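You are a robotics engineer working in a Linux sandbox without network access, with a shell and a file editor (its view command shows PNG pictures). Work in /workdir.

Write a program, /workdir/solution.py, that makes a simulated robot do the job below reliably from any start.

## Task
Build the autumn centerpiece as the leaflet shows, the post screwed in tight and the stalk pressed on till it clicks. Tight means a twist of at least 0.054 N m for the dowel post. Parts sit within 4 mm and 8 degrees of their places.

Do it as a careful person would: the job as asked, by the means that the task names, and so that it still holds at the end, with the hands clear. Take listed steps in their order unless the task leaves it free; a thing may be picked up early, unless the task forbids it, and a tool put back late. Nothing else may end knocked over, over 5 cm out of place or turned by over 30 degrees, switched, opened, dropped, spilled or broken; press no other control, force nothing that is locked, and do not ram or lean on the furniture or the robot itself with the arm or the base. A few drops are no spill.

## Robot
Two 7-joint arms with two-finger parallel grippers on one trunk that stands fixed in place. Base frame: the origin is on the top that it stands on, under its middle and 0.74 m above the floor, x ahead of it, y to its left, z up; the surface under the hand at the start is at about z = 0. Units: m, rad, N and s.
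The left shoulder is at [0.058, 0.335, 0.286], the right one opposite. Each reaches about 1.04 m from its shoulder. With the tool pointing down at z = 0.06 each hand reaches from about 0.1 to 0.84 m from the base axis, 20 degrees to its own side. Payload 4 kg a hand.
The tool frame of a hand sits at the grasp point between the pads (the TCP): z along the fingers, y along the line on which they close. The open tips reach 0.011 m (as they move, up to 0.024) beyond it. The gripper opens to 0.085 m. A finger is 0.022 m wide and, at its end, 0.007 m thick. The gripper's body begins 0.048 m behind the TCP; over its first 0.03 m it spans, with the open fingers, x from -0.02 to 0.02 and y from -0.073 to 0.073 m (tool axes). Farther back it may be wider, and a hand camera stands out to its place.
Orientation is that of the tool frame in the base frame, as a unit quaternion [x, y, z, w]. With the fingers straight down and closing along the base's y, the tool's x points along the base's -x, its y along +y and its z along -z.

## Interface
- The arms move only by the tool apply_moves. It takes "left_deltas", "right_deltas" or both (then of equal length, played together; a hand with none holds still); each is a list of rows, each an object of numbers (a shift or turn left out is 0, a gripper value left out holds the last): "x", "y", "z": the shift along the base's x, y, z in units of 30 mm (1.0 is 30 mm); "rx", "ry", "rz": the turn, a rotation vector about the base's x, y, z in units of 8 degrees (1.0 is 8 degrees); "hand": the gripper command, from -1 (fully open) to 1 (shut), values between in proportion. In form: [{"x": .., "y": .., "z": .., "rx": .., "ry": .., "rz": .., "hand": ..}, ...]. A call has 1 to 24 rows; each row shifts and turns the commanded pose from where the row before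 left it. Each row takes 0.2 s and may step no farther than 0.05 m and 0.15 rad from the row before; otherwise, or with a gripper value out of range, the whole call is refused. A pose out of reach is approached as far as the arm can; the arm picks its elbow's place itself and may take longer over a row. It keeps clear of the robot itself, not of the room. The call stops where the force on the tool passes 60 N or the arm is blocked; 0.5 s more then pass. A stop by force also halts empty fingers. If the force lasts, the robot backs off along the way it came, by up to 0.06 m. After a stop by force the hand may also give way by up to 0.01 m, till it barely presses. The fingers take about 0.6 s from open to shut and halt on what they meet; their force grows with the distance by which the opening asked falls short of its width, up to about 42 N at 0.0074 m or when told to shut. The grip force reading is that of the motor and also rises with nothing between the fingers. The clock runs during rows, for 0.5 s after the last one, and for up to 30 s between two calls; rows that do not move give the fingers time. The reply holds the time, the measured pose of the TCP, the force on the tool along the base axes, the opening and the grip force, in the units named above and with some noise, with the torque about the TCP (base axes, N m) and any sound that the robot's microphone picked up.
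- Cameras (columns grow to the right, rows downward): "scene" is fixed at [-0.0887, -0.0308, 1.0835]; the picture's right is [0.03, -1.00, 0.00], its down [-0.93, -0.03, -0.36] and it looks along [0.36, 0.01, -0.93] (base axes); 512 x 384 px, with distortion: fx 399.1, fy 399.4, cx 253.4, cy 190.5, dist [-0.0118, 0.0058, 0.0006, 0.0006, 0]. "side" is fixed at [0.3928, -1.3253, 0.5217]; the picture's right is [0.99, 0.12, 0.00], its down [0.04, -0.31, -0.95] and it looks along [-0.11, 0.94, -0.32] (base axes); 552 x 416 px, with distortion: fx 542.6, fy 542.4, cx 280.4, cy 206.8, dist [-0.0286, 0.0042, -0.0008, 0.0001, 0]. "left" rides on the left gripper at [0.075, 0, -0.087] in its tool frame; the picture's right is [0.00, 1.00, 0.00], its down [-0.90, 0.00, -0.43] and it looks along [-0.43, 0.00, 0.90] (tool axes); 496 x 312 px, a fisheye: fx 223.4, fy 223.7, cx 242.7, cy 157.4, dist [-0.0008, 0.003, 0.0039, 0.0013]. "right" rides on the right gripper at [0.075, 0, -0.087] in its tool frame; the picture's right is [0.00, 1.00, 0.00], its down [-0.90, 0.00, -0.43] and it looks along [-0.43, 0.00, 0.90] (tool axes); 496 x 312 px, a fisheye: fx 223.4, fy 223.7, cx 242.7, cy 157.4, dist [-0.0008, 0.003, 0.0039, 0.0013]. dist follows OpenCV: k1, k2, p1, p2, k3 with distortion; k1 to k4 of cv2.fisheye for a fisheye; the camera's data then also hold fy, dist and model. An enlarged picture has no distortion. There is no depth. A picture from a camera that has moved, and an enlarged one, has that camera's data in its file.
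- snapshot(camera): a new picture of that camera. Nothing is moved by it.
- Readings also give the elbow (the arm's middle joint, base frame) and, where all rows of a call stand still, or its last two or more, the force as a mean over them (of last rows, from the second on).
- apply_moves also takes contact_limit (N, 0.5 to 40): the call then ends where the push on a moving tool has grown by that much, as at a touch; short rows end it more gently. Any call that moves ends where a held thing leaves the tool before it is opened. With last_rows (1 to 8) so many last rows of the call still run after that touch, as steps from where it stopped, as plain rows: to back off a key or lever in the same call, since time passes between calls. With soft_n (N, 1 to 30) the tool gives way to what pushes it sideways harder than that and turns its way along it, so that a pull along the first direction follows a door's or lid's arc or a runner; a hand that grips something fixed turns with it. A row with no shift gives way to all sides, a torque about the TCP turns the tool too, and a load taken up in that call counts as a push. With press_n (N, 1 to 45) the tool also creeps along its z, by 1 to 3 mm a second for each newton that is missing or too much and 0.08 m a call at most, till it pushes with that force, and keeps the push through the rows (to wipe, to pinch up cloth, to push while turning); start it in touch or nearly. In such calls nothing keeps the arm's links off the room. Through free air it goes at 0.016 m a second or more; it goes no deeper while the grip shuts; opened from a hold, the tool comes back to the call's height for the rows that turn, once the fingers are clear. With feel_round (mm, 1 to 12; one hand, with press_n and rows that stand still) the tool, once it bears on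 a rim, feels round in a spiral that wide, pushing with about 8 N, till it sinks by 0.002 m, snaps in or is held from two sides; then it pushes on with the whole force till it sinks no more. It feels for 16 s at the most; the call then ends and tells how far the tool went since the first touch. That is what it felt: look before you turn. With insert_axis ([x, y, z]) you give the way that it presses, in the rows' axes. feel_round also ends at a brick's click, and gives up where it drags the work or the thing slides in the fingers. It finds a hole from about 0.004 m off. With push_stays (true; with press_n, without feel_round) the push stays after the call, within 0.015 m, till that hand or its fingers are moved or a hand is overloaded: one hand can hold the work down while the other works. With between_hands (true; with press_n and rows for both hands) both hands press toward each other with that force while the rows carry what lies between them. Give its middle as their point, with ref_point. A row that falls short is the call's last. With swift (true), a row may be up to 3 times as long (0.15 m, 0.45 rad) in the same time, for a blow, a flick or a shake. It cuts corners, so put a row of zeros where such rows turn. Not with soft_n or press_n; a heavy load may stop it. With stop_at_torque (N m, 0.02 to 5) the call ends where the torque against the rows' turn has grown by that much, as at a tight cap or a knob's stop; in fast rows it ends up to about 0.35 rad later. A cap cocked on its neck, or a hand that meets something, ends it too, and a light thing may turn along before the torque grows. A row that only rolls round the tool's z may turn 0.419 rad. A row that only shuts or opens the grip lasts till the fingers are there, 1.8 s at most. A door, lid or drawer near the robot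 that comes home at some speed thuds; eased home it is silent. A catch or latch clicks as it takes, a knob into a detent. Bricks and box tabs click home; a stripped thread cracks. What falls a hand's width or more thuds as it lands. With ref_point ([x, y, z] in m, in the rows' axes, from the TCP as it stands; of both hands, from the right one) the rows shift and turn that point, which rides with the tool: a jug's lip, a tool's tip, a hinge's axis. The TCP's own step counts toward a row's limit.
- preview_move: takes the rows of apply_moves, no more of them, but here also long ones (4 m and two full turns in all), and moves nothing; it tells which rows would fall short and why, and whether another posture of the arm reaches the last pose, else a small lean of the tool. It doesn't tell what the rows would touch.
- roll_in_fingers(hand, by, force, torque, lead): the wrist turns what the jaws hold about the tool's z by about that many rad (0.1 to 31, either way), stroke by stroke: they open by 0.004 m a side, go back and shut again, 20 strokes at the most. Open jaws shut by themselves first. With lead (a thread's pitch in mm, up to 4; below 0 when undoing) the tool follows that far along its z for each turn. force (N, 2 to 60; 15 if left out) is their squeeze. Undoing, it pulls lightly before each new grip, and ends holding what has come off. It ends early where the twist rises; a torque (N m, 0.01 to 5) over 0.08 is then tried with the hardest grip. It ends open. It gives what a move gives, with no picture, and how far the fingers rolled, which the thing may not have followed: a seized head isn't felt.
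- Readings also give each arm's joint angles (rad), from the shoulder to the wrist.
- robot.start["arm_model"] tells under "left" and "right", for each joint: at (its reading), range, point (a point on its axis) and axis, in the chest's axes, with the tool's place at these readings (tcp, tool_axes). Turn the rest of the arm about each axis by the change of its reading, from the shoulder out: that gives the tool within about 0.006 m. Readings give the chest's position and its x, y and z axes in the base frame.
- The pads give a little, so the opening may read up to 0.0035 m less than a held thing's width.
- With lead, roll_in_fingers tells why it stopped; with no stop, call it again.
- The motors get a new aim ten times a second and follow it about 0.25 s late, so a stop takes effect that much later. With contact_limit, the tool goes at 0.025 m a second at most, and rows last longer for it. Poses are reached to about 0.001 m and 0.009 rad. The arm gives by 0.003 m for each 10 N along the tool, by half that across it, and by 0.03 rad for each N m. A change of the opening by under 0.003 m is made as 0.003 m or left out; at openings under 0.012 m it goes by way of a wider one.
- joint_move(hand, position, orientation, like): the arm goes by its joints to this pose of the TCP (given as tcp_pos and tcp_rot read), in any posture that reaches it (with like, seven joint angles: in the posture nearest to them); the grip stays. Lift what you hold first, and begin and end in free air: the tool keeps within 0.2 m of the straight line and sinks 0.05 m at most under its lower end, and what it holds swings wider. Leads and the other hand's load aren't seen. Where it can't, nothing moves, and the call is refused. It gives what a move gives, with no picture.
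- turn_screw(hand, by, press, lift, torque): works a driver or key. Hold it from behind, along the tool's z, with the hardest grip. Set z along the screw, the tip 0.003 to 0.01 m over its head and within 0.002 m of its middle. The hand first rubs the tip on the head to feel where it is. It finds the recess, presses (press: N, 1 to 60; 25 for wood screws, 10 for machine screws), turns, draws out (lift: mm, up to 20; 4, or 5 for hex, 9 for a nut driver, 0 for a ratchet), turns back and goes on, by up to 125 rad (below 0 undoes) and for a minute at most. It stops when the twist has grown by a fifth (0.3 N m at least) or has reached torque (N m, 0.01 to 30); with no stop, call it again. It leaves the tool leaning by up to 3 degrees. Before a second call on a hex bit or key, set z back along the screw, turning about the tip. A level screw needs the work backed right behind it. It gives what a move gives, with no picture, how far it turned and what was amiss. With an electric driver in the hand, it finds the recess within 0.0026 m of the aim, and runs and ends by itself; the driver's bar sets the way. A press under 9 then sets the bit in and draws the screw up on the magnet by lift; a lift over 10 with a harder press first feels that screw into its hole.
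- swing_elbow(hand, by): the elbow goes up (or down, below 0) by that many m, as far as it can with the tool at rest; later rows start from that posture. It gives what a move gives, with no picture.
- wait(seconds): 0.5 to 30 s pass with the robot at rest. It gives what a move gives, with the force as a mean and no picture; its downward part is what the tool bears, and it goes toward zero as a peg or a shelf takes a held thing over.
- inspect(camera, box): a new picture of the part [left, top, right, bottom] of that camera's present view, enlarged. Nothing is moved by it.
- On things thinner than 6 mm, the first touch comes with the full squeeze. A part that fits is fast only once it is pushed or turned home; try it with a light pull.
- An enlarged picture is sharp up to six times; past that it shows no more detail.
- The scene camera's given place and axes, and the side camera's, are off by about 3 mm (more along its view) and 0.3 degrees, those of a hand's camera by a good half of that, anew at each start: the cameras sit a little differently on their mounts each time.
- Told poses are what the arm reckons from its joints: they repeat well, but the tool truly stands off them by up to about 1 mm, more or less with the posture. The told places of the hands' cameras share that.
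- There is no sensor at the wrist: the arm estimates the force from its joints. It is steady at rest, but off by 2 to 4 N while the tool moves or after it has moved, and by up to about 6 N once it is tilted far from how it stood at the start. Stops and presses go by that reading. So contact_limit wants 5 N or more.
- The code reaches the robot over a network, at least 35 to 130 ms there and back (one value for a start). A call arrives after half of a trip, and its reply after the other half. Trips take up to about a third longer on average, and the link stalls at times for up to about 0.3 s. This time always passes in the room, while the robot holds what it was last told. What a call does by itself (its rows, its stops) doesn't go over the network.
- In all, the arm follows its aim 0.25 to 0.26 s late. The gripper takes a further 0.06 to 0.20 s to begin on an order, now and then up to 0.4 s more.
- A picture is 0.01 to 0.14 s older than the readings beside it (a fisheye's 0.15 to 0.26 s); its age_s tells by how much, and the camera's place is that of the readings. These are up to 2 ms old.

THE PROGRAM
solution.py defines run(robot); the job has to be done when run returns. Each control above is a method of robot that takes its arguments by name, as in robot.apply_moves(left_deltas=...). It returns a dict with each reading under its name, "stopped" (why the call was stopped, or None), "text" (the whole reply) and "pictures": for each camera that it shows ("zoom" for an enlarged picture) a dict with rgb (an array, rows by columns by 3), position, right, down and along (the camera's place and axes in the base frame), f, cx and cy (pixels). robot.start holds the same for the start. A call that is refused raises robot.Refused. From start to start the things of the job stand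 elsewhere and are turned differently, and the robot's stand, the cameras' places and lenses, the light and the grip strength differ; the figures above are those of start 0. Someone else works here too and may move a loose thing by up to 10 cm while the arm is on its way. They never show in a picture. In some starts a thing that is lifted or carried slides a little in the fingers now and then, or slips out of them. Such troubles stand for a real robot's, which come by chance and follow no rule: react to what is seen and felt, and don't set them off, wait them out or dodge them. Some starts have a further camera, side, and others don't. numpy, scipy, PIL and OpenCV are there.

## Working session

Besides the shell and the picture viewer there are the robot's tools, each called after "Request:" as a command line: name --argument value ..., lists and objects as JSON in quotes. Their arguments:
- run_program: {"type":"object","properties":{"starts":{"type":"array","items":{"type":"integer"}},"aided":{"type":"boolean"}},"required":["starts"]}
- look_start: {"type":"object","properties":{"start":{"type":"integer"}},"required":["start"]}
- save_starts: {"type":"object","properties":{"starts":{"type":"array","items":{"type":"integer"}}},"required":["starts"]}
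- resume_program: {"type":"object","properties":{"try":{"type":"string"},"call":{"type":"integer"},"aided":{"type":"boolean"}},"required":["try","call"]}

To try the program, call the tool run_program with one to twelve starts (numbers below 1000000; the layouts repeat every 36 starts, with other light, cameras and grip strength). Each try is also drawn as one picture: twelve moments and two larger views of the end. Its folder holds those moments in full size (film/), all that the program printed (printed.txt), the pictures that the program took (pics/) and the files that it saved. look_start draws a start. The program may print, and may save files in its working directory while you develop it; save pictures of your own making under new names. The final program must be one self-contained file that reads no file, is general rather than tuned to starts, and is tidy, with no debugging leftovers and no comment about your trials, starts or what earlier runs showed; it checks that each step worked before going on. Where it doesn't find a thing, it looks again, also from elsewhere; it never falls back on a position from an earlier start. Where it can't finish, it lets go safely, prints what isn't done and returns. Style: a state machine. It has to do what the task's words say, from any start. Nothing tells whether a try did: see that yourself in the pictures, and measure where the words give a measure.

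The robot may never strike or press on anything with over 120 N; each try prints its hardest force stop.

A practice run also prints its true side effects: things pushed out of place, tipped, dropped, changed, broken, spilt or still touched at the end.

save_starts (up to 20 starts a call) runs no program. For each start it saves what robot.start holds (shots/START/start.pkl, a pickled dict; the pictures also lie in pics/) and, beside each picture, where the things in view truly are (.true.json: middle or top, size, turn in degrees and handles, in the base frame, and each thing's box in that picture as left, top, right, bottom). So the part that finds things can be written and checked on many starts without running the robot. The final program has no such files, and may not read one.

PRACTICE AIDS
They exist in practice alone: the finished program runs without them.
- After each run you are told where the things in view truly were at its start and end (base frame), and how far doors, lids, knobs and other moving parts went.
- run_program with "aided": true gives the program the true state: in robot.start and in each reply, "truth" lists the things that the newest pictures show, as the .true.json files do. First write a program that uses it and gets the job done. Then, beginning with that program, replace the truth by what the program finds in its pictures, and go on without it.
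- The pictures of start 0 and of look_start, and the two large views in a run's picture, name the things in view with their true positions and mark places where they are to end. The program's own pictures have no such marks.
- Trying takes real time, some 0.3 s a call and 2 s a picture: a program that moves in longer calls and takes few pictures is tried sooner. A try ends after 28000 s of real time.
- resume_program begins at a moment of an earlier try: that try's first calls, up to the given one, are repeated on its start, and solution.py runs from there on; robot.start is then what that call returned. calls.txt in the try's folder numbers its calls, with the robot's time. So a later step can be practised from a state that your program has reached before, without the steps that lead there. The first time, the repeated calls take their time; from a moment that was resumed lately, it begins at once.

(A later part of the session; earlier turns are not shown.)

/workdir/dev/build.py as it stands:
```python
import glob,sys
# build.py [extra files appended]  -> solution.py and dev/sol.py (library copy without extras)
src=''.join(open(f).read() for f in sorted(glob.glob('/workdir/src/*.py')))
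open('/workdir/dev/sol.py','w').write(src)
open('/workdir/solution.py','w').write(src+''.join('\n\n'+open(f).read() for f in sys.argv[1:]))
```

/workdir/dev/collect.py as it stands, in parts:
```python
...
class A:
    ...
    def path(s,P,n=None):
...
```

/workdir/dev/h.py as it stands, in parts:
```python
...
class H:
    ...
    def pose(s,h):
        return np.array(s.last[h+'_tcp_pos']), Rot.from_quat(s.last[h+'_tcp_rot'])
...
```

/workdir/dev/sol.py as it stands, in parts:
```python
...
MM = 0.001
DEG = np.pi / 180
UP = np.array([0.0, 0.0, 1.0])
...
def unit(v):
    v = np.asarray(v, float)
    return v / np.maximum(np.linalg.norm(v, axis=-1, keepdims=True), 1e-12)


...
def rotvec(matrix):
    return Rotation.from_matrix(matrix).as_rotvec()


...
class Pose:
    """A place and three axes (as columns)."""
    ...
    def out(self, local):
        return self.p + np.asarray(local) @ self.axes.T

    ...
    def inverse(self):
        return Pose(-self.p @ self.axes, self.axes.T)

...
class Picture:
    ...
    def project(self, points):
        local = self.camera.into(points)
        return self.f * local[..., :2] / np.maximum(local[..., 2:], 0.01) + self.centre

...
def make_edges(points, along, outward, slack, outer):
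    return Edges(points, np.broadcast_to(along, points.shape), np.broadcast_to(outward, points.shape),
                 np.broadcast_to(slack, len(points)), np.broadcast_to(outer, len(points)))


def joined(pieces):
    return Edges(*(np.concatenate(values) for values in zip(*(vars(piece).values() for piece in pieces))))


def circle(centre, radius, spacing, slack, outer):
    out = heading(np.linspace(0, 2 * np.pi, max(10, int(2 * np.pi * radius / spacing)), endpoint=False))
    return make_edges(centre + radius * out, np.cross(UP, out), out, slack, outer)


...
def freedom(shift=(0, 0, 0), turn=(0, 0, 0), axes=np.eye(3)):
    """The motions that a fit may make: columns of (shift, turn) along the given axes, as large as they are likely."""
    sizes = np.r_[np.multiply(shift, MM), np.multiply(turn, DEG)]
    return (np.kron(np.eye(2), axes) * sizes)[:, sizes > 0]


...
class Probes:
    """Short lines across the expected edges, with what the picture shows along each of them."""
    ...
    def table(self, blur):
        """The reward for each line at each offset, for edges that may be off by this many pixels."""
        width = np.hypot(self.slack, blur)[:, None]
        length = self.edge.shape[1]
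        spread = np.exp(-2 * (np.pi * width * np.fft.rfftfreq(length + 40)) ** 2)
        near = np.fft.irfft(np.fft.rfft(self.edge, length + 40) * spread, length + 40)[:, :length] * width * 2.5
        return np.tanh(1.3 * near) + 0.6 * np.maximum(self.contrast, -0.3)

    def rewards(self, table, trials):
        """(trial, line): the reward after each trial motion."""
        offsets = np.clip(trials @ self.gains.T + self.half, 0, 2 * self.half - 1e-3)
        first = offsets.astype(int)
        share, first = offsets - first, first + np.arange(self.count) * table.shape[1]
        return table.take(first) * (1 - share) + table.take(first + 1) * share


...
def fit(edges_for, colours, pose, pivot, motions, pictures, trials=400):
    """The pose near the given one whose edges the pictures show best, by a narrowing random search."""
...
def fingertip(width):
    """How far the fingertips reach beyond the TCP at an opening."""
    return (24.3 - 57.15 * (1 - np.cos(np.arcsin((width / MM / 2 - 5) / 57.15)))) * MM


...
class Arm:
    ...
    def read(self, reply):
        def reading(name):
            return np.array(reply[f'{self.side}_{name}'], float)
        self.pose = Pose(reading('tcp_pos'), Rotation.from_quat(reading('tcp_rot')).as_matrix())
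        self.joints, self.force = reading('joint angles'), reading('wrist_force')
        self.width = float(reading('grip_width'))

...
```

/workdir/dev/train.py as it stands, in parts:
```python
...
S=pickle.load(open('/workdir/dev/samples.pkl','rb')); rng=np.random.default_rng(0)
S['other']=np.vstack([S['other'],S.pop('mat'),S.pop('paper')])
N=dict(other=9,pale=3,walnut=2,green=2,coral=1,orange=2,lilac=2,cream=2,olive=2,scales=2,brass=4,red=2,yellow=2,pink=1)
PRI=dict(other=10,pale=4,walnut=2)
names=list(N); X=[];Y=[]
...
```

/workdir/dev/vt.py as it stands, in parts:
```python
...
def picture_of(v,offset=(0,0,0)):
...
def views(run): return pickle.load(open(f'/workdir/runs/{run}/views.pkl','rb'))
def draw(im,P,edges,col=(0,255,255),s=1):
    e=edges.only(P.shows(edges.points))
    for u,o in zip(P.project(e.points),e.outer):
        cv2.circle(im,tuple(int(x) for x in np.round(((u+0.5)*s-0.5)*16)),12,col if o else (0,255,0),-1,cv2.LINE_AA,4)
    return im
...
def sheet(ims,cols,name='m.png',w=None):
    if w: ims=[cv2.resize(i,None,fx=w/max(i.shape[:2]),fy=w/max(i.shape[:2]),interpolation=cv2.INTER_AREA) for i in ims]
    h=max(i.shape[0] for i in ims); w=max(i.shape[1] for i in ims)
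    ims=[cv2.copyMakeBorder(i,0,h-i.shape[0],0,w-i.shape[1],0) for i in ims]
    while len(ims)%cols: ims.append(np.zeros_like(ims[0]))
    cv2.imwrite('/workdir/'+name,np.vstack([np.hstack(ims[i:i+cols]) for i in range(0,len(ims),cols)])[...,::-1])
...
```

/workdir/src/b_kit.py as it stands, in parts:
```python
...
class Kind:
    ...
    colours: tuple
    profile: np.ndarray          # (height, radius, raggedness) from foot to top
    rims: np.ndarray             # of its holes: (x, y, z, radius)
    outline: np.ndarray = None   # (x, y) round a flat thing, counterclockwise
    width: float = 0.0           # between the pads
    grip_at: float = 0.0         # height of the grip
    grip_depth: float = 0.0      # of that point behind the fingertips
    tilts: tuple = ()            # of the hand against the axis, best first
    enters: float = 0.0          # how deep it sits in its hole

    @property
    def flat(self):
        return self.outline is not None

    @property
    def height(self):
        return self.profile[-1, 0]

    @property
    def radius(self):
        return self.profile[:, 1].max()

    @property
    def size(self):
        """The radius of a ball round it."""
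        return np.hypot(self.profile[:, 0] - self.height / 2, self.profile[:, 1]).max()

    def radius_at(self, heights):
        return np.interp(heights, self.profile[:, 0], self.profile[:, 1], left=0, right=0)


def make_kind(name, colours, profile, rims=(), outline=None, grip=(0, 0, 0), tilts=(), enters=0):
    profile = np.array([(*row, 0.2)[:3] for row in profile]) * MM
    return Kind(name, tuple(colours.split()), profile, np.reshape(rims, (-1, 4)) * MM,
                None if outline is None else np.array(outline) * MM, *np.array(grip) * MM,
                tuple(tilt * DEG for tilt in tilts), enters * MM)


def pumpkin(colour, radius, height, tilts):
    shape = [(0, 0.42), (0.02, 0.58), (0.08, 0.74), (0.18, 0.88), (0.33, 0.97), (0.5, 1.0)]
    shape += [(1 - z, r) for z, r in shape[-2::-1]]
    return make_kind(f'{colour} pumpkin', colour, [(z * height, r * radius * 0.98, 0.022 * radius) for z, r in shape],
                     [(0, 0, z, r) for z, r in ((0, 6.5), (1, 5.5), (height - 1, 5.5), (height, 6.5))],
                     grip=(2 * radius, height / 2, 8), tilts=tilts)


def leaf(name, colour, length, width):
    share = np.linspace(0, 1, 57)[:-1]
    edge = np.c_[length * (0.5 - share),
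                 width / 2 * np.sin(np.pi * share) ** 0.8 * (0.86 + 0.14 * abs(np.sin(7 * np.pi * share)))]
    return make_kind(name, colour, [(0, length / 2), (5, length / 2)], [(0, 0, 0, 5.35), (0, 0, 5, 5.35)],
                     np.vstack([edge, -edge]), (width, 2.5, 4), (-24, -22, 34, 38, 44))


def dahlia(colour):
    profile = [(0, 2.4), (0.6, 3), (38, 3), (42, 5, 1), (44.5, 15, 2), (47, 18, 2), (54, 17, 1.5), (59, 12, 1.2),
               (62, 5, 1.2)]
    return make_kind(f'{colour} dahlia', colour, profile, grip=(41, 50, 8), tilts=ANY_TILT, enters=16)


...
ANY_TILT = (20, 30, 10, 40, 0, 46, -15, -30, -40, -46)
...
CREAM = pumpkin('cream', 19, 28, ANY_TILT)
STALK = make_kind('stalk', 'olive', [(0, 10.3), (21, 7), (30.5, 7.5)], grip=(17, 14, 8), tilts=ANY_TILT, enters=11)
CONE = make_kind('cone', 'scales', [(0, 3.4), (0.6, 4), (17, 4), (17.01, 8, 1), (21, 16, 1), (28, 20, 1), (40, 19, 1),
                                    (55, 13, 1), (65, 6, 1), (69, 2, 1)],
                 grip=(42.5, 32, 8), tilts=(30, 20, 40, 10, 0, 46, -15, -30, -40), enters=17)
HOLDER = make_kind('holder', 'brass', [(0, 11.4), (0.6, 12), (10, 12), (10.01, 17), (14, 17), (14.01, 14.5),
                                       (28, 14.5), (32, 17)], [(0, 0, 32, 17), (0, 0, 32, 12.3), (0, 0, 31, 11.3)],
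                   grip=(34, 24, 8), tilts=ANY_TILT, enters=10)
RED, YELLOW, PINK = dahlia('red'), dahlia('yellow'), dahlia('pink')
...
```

View /workdir/m.png

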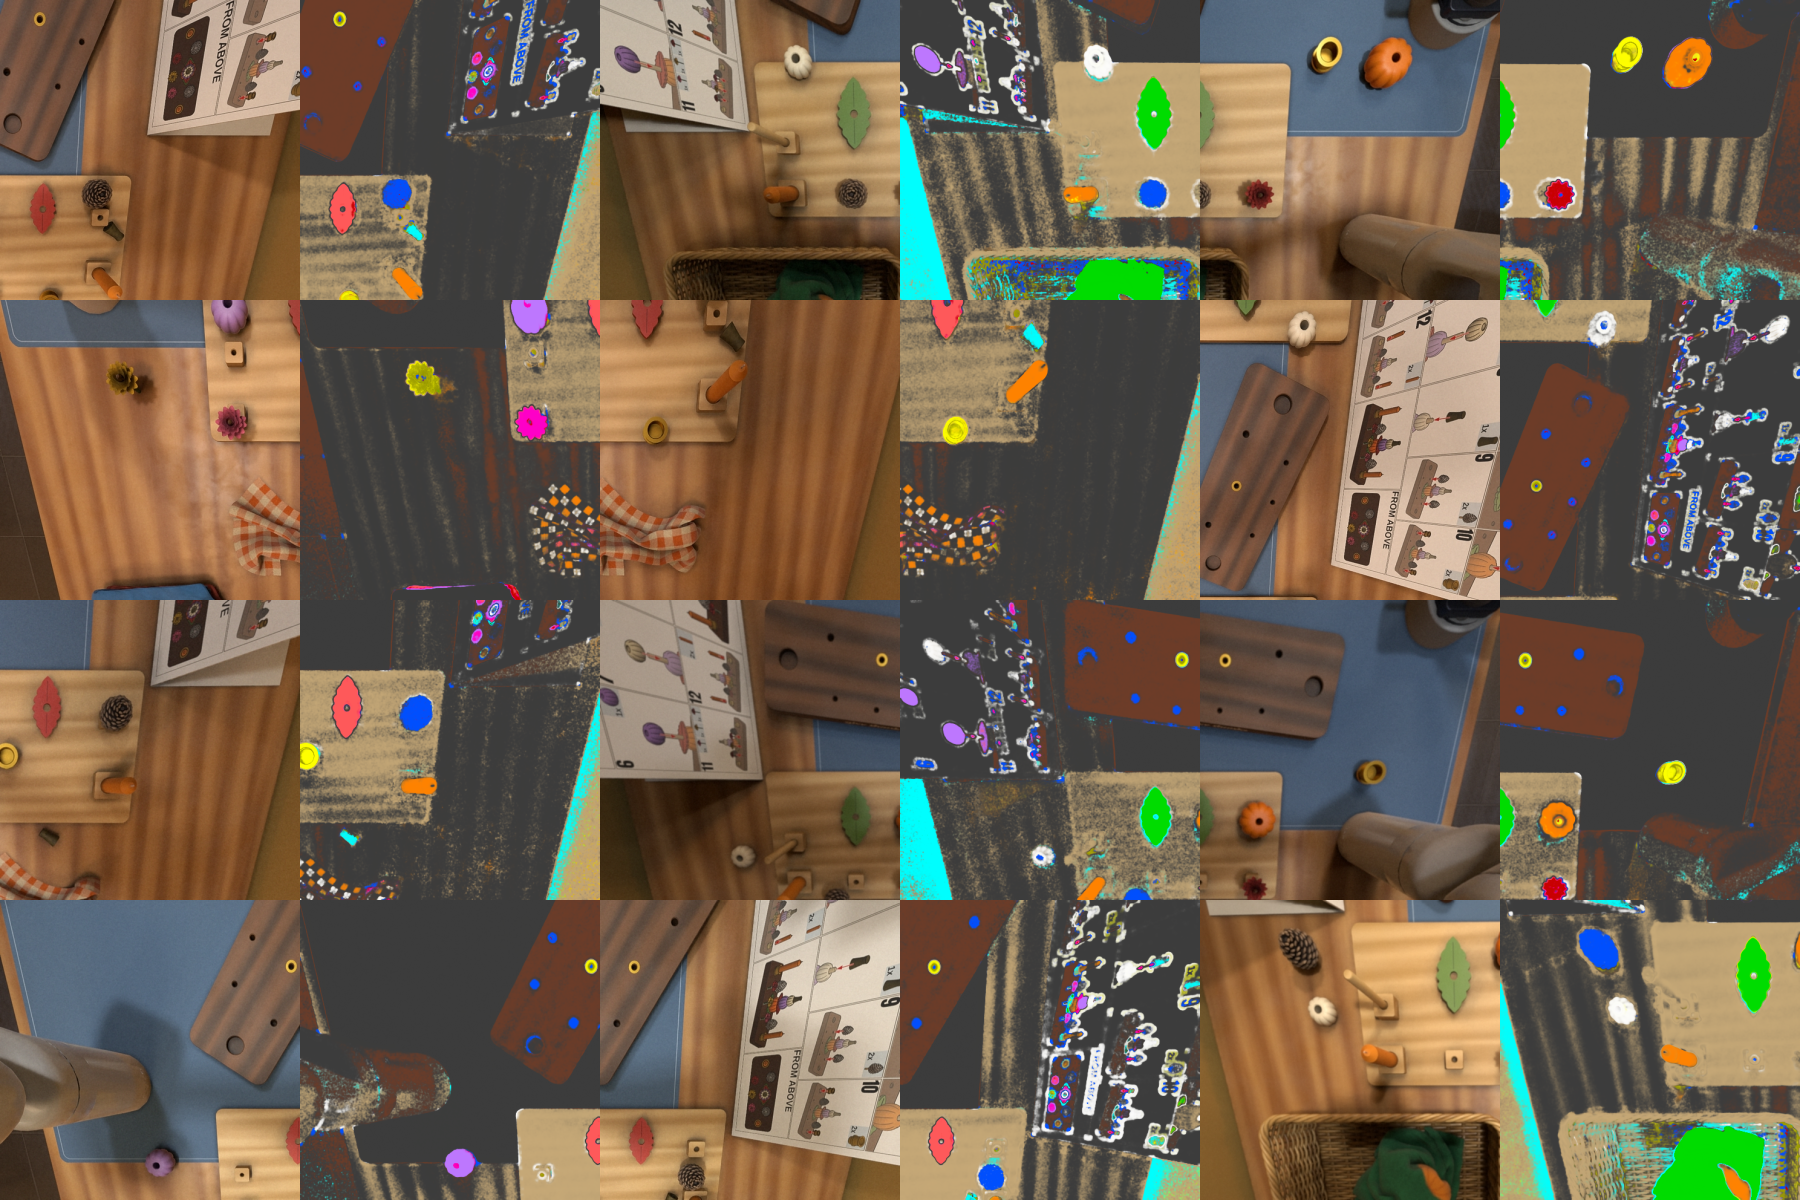

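```bash
cd /workdir/dev && cat > t4.py <<'E'
from vt import *
ims=[]
for run in ('013_start1','013_start22'):
  for v in views(run):
    if v['tag']!='fingers': continue
    P=picture_of(v); im=(255*(P.raw/255.)**0.6).astype('u1'); y,z=P.opening/2,fingertip(P.opening)
    for s in (1,-1):
        for X in ([(0.011,s*y,z-0.0375),(0.011,s*y,z),(-0.011,s*y,z),(-0.011,s*y,z-0.0375)],[(0.011,s*y,z),(0.011,s*(y+0.007),z),(0.011,s*(y+0.007),z-0.0375)]):
            for u in P.project(P.tool.out(np.array(X))): cv2.circle(im,tuple(int(a) for a in u.round()),2,(255,0,0),-1)
    ims.append(im); print(P.opening,P.f)
sheet(ims[:6],3)
E
python3 t4.py
```

```text
0.03 834.5
0.06 578.6
0.0305 834.5
0.0605 578.6
0.03 834.5
0.06 578.6
0.0304 834.5
0.0604 578.6
```

View /workdir/m.png

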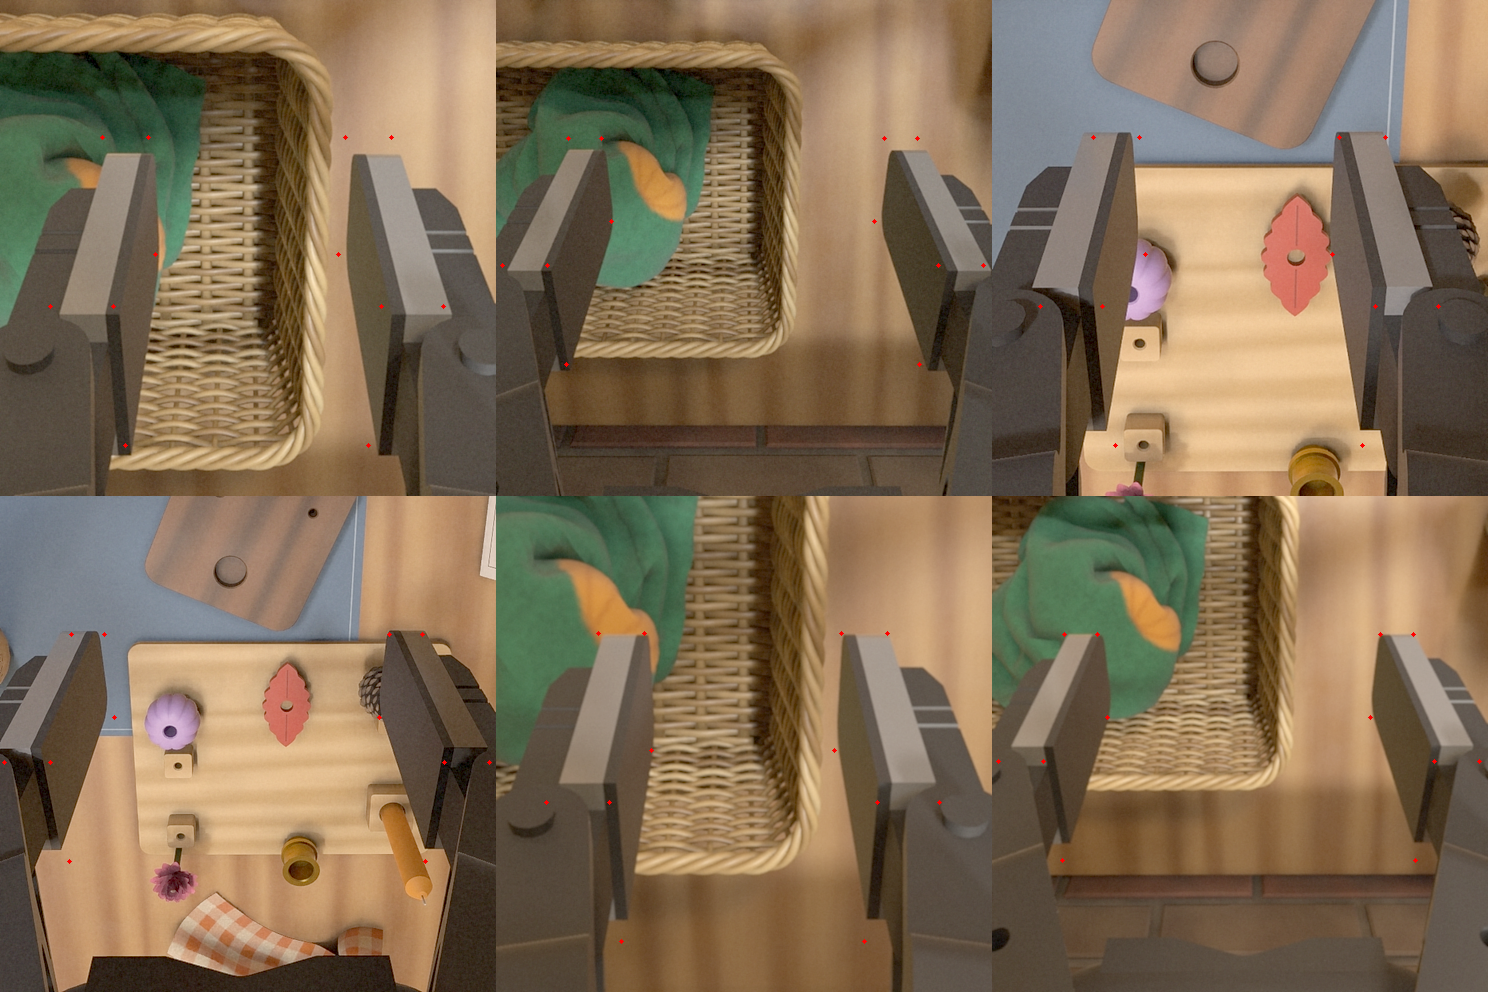

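```bash
cd /workdir/dev && cat > t5.py <<'E'
from vt import *
import os
G=dict(A=1.5,B=7.0,C=0.0,D=0.7,E=0.0,F=37.5)
def lines(w,G):
    y,z=w/2/MM,fingertip(w)/MM
    return dict(A=((11,y+G['A'],z-33),(11,y+G['A'],z-5)),B=((11,y+G['B'],z-33),(11,y+G['B'],z-5)),C=((-11,y+G['C'],z-35),(-11,y+G['C'],z-5)),
      D=((11,y+2.5,z-G['D']),(11,y+6,z-G['D'])),E=((-7,y+G['E'],z),(7,y+G['E'],z)),F=((11,y+2.5,z-G['F']),(11,y+6,z-G['F'])))
DIR=dict(A=(0,1,0),B=(0,1,0),C=(0,1,0),D=(0,0,-1),E=(0,1,0),F=(0,0,-1))
def E(pose,P,keys='ABCDEF',sides=(1,-1)):
    out=[]
    for k,(a,b) in lines(P.w,G).items():
        if k in keys:
            for s in sides:
                A,B=(pose.out(np.array(q)*[1,s,1]*MM) for q in (a,b))
                out.append(make_edges(np.linspace(A,B,12),unit(B-A),pose.axes@(np.array(DIR[k])*[1,s,1]),0.0001,False))
    return joined(out)
sets=[]
for run in sorted(glob.glob('/workdir/runs/013_*')):
    for side in('left','right'):
        Ps=[]
        for v in views(os.path.basename(run)):
            if v['tag']=='fingers' and v['side']==side:
                P=picture_of(v); P.camera=P.tool.inverse()@P.camera; P.tool=Pose([0,0,0]); P.w=P.opening; P.behind_fingers=lambda X:np.zeros(np.shape(X)[:-1],bool); Ps.append(P)
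        sets.append((os.path.basename(run),side,Ps))
for it in range(4):
    R={k:[] for k in G}; O=[]; ims=[]
    for run,side,Ps in sets:
        f=fit(E,(),Pose([0,0,0]),np.zeros(3),freedom((1.5,1.5,1.5),(0.2,0.2,0.2)),Ps,trials=800); O.append(np.r_[f.pose.p*1000,rotvec(f.pose.axes)/DEG,f.support])
        for P in Ps:
            for k in G:
                for s in(1,-1):
                    d=np.array(DIR[k])*[1,s,1]*1.0; pr=Probes(P,E(f.pose,P,k,(s,)),(),np.zeros(3),np.r_[d*MM,0,0,0][:,None],np.eye(2)*0.5)
                    t=np.linspace(-0.7,0.7,57); r=pr.rewards(pr.table(0.0),np.c_[t,0*t]).mean(1); R[k].append(t[r.argmax()])
        ims.append(draw((255*(Ps[0].raw/255.)**0.6).astype('u1'),Ps[0],E(f.pose,Ps[0])))
    O=np.array(O); print('mean',O.mean(0),'sd',O.std(0),{k:'%.2f±%.2f'%(np.median(r),np.std(r)) for k,r in R.items()})
    for k in G: G[k]+=np.median(R[k])
print(G); print(O)
pickle.dump({(r,s):o for (r,s,_),o in zip(sets,O)},open('offsets.pkl','wb')); sheet(ims[:6],3)
E
python3 t5.py
```

```text
mean [ 0.06 -0.15 -0.41  0.01 -0.07  0.02  0.55] sd [1.2  0.82 1.51 0.06 0.07 0.08 0.04] {'A': '0.14±0.08', 'B': '-0.22±0.08', 'C': '0.16±0.08', 'D': '0.00±0.41', 'E': '0.00±0.24', 'F': '0.00±0.34'}
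mean [ 0.03 -0.15 -0.37  0.03 -0.1   0.02  0.63] sd [1.19 0.82 1.52 0.07 0.07 0.08 0.03] {'A': '0.00±0.04', 'B': '0.00±0.05', 'C': '0.00±0.07', 'D': '0.00±0.42', 'E': '0.00±0.24', 'F': '0.00±0.33'}
mean [ 0.03 -0.15 -0.37  0.03 -0.1   0.02  0.63] sd [1.19 0.82 1.52 0.07 0.07 0.08 0.03] {'A': '0.00±0.04', 'B': '0.00±0.05', 'C': '0.00±0.07', 'D': '0.00±0.42', 'E': '0.00±0.24', 'F': '0.00±0.33'}
mean [ 0.03 -0.15 -0.37  0.03 -0.1   0.02  0.63] sd [1.19 0.82 1.52 0.07 0.07 0.08 0.03] {'A': '0.00±0.04', 'B': '0.00±0.05', 'C': '0.00±0.07', 'D': '0.00±0.42', 'E': '0.00±0.24', 'F': '0.00±0.33'}
{'A': np.float64(1.6375), 'B': np.float64(6.775), 'C': np.float64(0.16249999999999998), 'D': np.float64(0.7), 'E': np.float64(0.0), 'F': np.float64(37.5)}
[[-0.01  0.94 -1.27  0.01 -0.01  0.05  0.64]
 [ 3.2  -0.74 -3.06  0.06 -0.06 -0.07  0.61]
 [-1.04 -0.65  0.72  0.12 -0.25 -0.04  0.6 ]
 [ 0.78  1.49  0.35  0.14 -0.    0.07  0.6 ]
 [ 1.17  0.7  -0.23  0.02 -0.14  0.1   0.66]
 [-0.28 -1.15 -1.31  0.08 -0.04 -0.09  0.6 ]
 [-0.31 -0.58  1.71  0.09 -0.13 -0.07  0.64]
 [-0.2   0.17 -2.32 -0.03 -0.16  0.14  0.67]
 [ 0.71 -0.8  -1.65  0.09 -0.06  0.05  0.66]
 [-2.43 -1.57  2.25 -0.01 -0.06  0.03  0.59]
 [ 1.82 -0.97 -1.68  0.05 -0.02 -0.15  0.63]
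 [-0.14 -0.24 -2.76  0.03 -0.14  0.06  0.61]
 [-0.58 -0.25  1.63 -0.01 -0.16  0.07  0.65]
 [-1.07 -0.46 -1.06 -0.06 -0.08 -0.03  0.63]
 [-0.05  0.49  0.93  0.1  -0.16  0.05  0.58]
 [-1.13  0.   -2.47  0.08 -0.19 -0.03  0.62]
 [ 0.23  0.48  1.45  0.07 -0.14  0.01  0.69]
 [ 0.61  0.68  0.82  0.06 -0.13  0.04  0.63]
 [-0.11 -0.37  0.32 -0.09 -0.01  0.1   0.66]
 [-0.61  1.28 -0.7   0.08 -0.04  0.02  0.64]
 [ 0.   -1.14  1.6  -0.19 -0.01  0.16  0.67]
 [-1.59  0.16 -0.75 -0.05 -0.18  0.04  0.62]
 [-0.45  0.31 -0.26 -0.03 -0.05  0.04  0.64]
 [ 2.17 -1.45 -1.06  0.04 -0.09 -0.09  0.61]]
```

```bash
cd /workdir/dev && cat >> t5.py <<'E'
for k in G: print(k,np.median(np.array(R[k]).reshape(-1,4),0),np.array(R[k]).reshape(-1,4).std(0))
E
sed -i 's/for it in range(4)/for it in range(2)/; s/^print(G); print(O)/print(G)/' t5.py && python3 t5.py
```

```text
mean [ 0.06 -0.15 -0.41  0.01 -0.07  0.02  0.55] sd [1.2  0.82 1.51 0.06 0.07 0.08 0.04] {'A': '0.14±0.08', 'B': '-0.22±0.08', 'C': '0.16±0.08', 'D': '0.00±0.41', 'E': '0.00±0.24', 'F': '0.00±0.34'}
mean [ 0.03 -0.15 -0.37  0.03 -0.1   0.02  0.63] sd [1.19 0.82 1.52 0.07 0.07 0.08 0.03] {'A': '0.00±0.04', 'B': '0.00±0.05', 'C': '0.00±0.07', 'D': '0.00±0.42', 'E': '0.00±0.24', 'F': '0.00±0.33'}
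{'A': np.float64(1.6375), 'B': np.float64(6.775), 'C': np.float64(0.16249999999999998), 'D': np.float64(0.7), 'E': np.float64(0.0), 'F': np.float64(37.5)}
A [0. 0. 0. 0.] [0.05 0.02 0.03 0.03]
B [0. 0. 0. 0.] [0.04 0.02 0.05 0.06]
C [0. 0. 0. 0.] [0.06 0.04 0.08 0.05]
D [0. 0. 0. 0.] [0.4  0.44 0.4  0.39]
E [ 0.    0.    0.   -0.11] [0.17 0.13 0.29 0.26]
F [ 0.   0.  -0.2 -0.2] [0.36 0.27 0.29 0.3 ]
```

View /workdir/m.png

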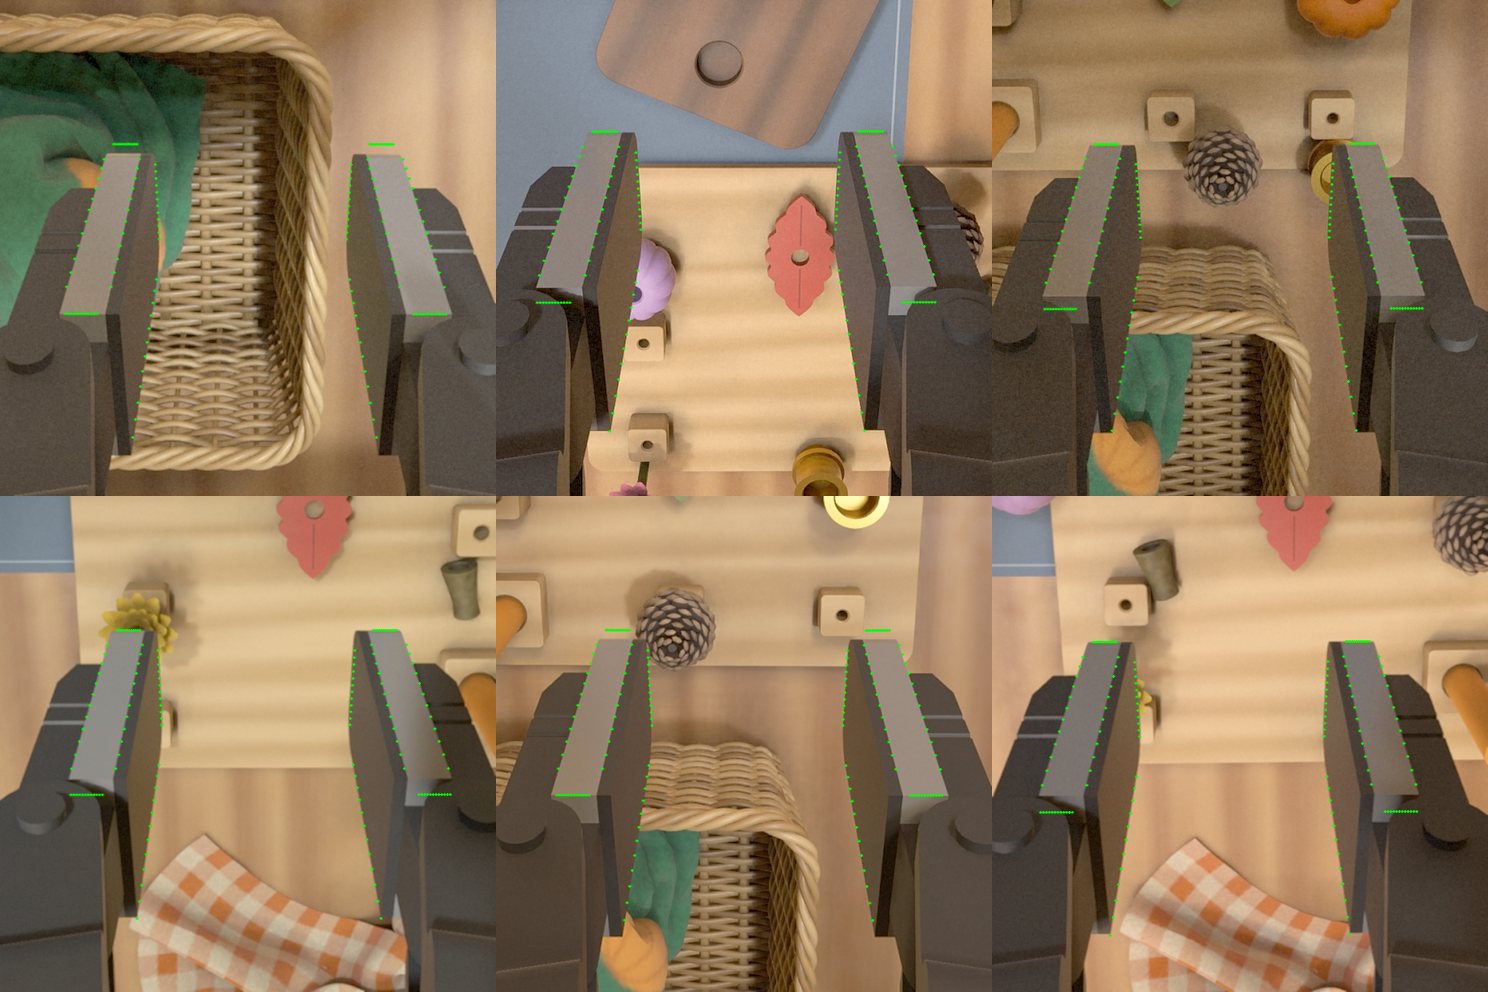

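```bash
cd /workdir/dev && sed -i 's/^G=dict.*/G=dict(A=1.6,B=6.8,C=0.15,D=1.9,E=0.0,F=36.4)/; s/for it in range(2)/for it in range(4)/' t5.py && python3 t5.py
```

```text
mean [-0.04 -0.16 -0.39  0.05 -0.21  0.04  0.72] sd [1.18 0.82 1.76 0.09 0.08 0.08 0.01] {'A': '0.00±0.07', 'B': '0.00±0.05', 'C': '0.00±0.06', 'D': '0.00±0.24', 'E': '-0.15±0.12', 'F': '0.00±0.18'}
mean [ 0.03 -0.15 -0.53  0.04 -0.22  0.03  0.73] sd [1.17 0.82 1.78 0.09 0.1  0.08 0.01] {'A': '0.00±0.05', 'B': '0.00±0.05', 'C': '0.00±0.05', 'D': '0.00±0.25', 'E': '0.00±0.12', 'F': '0.00±0.22'}
mean [ 0.03 -0.15 -0.53  0.04 -0.22  0.03  0.73] sd [1.17 0.82 1.78 0.09 0.1  0.08 0.01] {'A': '0.00±0.05', 'B': '0.00±0.05', 'C': '0.00±0.05', 'D': '0.00±0.25', 'E': '0.00±0.12', 'F': '0.00±0.22'}
mean [ 0.03 -0.15 -0.53  0.04 -0.22  0.03  0.73] sd [1.17 0.82 1.78 0.09 0.1  0.08 0.01] {'A': '0.00±0.05', 'B': '0.00±0.05', 'C': '0.00±0.05', 'D': '0.00±0.25', 'E': '0.00±0.12', 'F': '0.00±0.22'}
{'A': np.float64(1.6), 'B': np.float64(6.8), 'C': np.float64(0.15), 'D': np.float64(1.9), 'E': np.float64(-0.15000000000000002), 'F': np.float64(36.4)}
A [0. 0. 0. 0.] [0.05 0.05 0.07 0.  ]
B [0. 0. 0. 0.] [0.05 0.04 0.03 0.05]
C [0. 0. 0. 0.] [0.04 0.03 0.06 0.03]
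D [0.3  0.29 0.   0.  ] [0.19 0.16 0.17 0.19]
E [0.15 0.15 0.   0.  ] [0.07 0.07 0.09 0.12]
F [ 0.   0.  -0.2 -0.2] [0.15 0.2  0.09 0.3 ]
```

```bash
cd /workdir && python3 - <<'E'
s=open('dev/train.py').read()
s=s.replace("S.pop('mat'),S.pop('paper')])","S.pop('mat')])").replace("N=dict(other=9,","N=dict(other=8,paper=2,").replace("PRI=dict(other=10,","PRI=dict(other=10,paper=2,")
open('dev/train.py','w').write(s)

s=open('src/b_kit.py').read()
s=s.replace('''    enters: float = 0.0          # how deep it sits in its hole
''','''    enters: float = 0.0          # how deep it sits in its hole
    rests: tuple = ()            # the leans of its axis at which it may come to rest
''')
s=s.replace('''    def radius_at(self, heights):
        return np.interp(heights, self.profile[:, 0], self.profile[:, 1], left=0, right=0)
''','''    @property
    def bulk(self):
        """The middle of its volume."""
        heights = np.linspace(0, self.height, 50)
        return np.average(heights, weights=self.radius_at(heights) ** 2) * UP

    def radius_at(self, heights):
        return np.interp(heights, self.profile[:, 0], self.profile[:, 1], left=0, right=0)

    def depth_under(self, lean):
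        """How far it reaches below the middle of its volume when its axis leans so."""
        z, r, _ = self.profile.T
        return ((self.bulk[2] - z) * np.cos(lean) + r * np.sin(lean)).max()
''')
s=s.replace("grip=(0, 0, 0), tilts=(), enters=0):","grip=(0, 0, 0), tilts=(), enters=0, rests=(0, 90)):")
s=s.replace("tuple(tilt * DEG for tilt in tilts), enters * MM)","tuple(np.multiply(tilts, DEG)), enters * MM, tuple(np.multiply(rests, DEG)))")
s=s.replace("grip=(2 * radius, height / 2, 8), tilts=tilts)","grip=(2 * radius, height / 2, 8), tilts=tilts, rests=(0, 28, 75))")
s=s.replace("(width, 2.5, 4), (-24, -22, 34, 38, 44))","(width, 2.5, 4), (-24, -22, 34, 38, 44), rests=(0,))")
s=s.replace("grip=(41, 50, 8), tilts=ANY_TILT, enters=16)","grip=(41, 50, 8), tilts=ANY_TILT, enters=16,\n                     rests=(0, 70, 180))")
s=s.replace("grip=(17, 14, 8), tilts=ANY_TILT, enters=11)","grip=(17, 14, 8), tilts=ANY_TILT, enters=11,\n                  rests=(0, 97, 180))")
s=s.replace("-30, -40), enters=17)","-30, -40), enters=17, rests=(0, 85))")
s=s.replace("grip=(34, 24, 8), tilts=ANY_TILT, enters=10)","grip=(34, 24, 8), tilts=ANY_TILT, enters=10, rests=(0, 90, 180))")
open('src/b_kit.py','w').write(s)
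E
cd dev && python3 train.py | tail -16 && cd .. && python3 dev/build.py && grep -c . src/c0_colours.py
```

```text
0.31323920105577935
other   other 0.85 pale 0.08 walnut 0.03 paper 0.02
paper   paper 0.76 other 0.10 cream 0.08 walnut 0.03
pale    pale 0.75 other 0.20 cream 0.02 orange 0.01
walnut  walnut 0.82 other 0.14 paper 0.03 scales 0.00
green   green 0.97 pale 0.01 yellow 0.01 brass 0.00
coral   coral 0.97 red 0.01 pink 0.01 other 0.00
orange  orange 0.87 other 0.06 pale 0.04 brass 0.02
lilac   lilac 0.99 pink 0.00 other 0.00 walnut 0.00
cream   cream 0.70 paper 0.16 pale 0.08 other 0.03
olive   olive 0.91 pale 0.03 other 0.03 yellow 0.00
scales  scales 0.91 other 0.03 paper 0.01 walnut 0.01
brass   brass 0.72 yellow 0.18 pale 0.02 paper 0.02
red     red 0.90 pink 0.07 coral 0.01 scales 0.01
yellow  yellow 0.76 brass 0.18 scales 0.02 other 0.02
pink    pink 0.90 red 0.07 coral 0.01 scales 0.01
50
```

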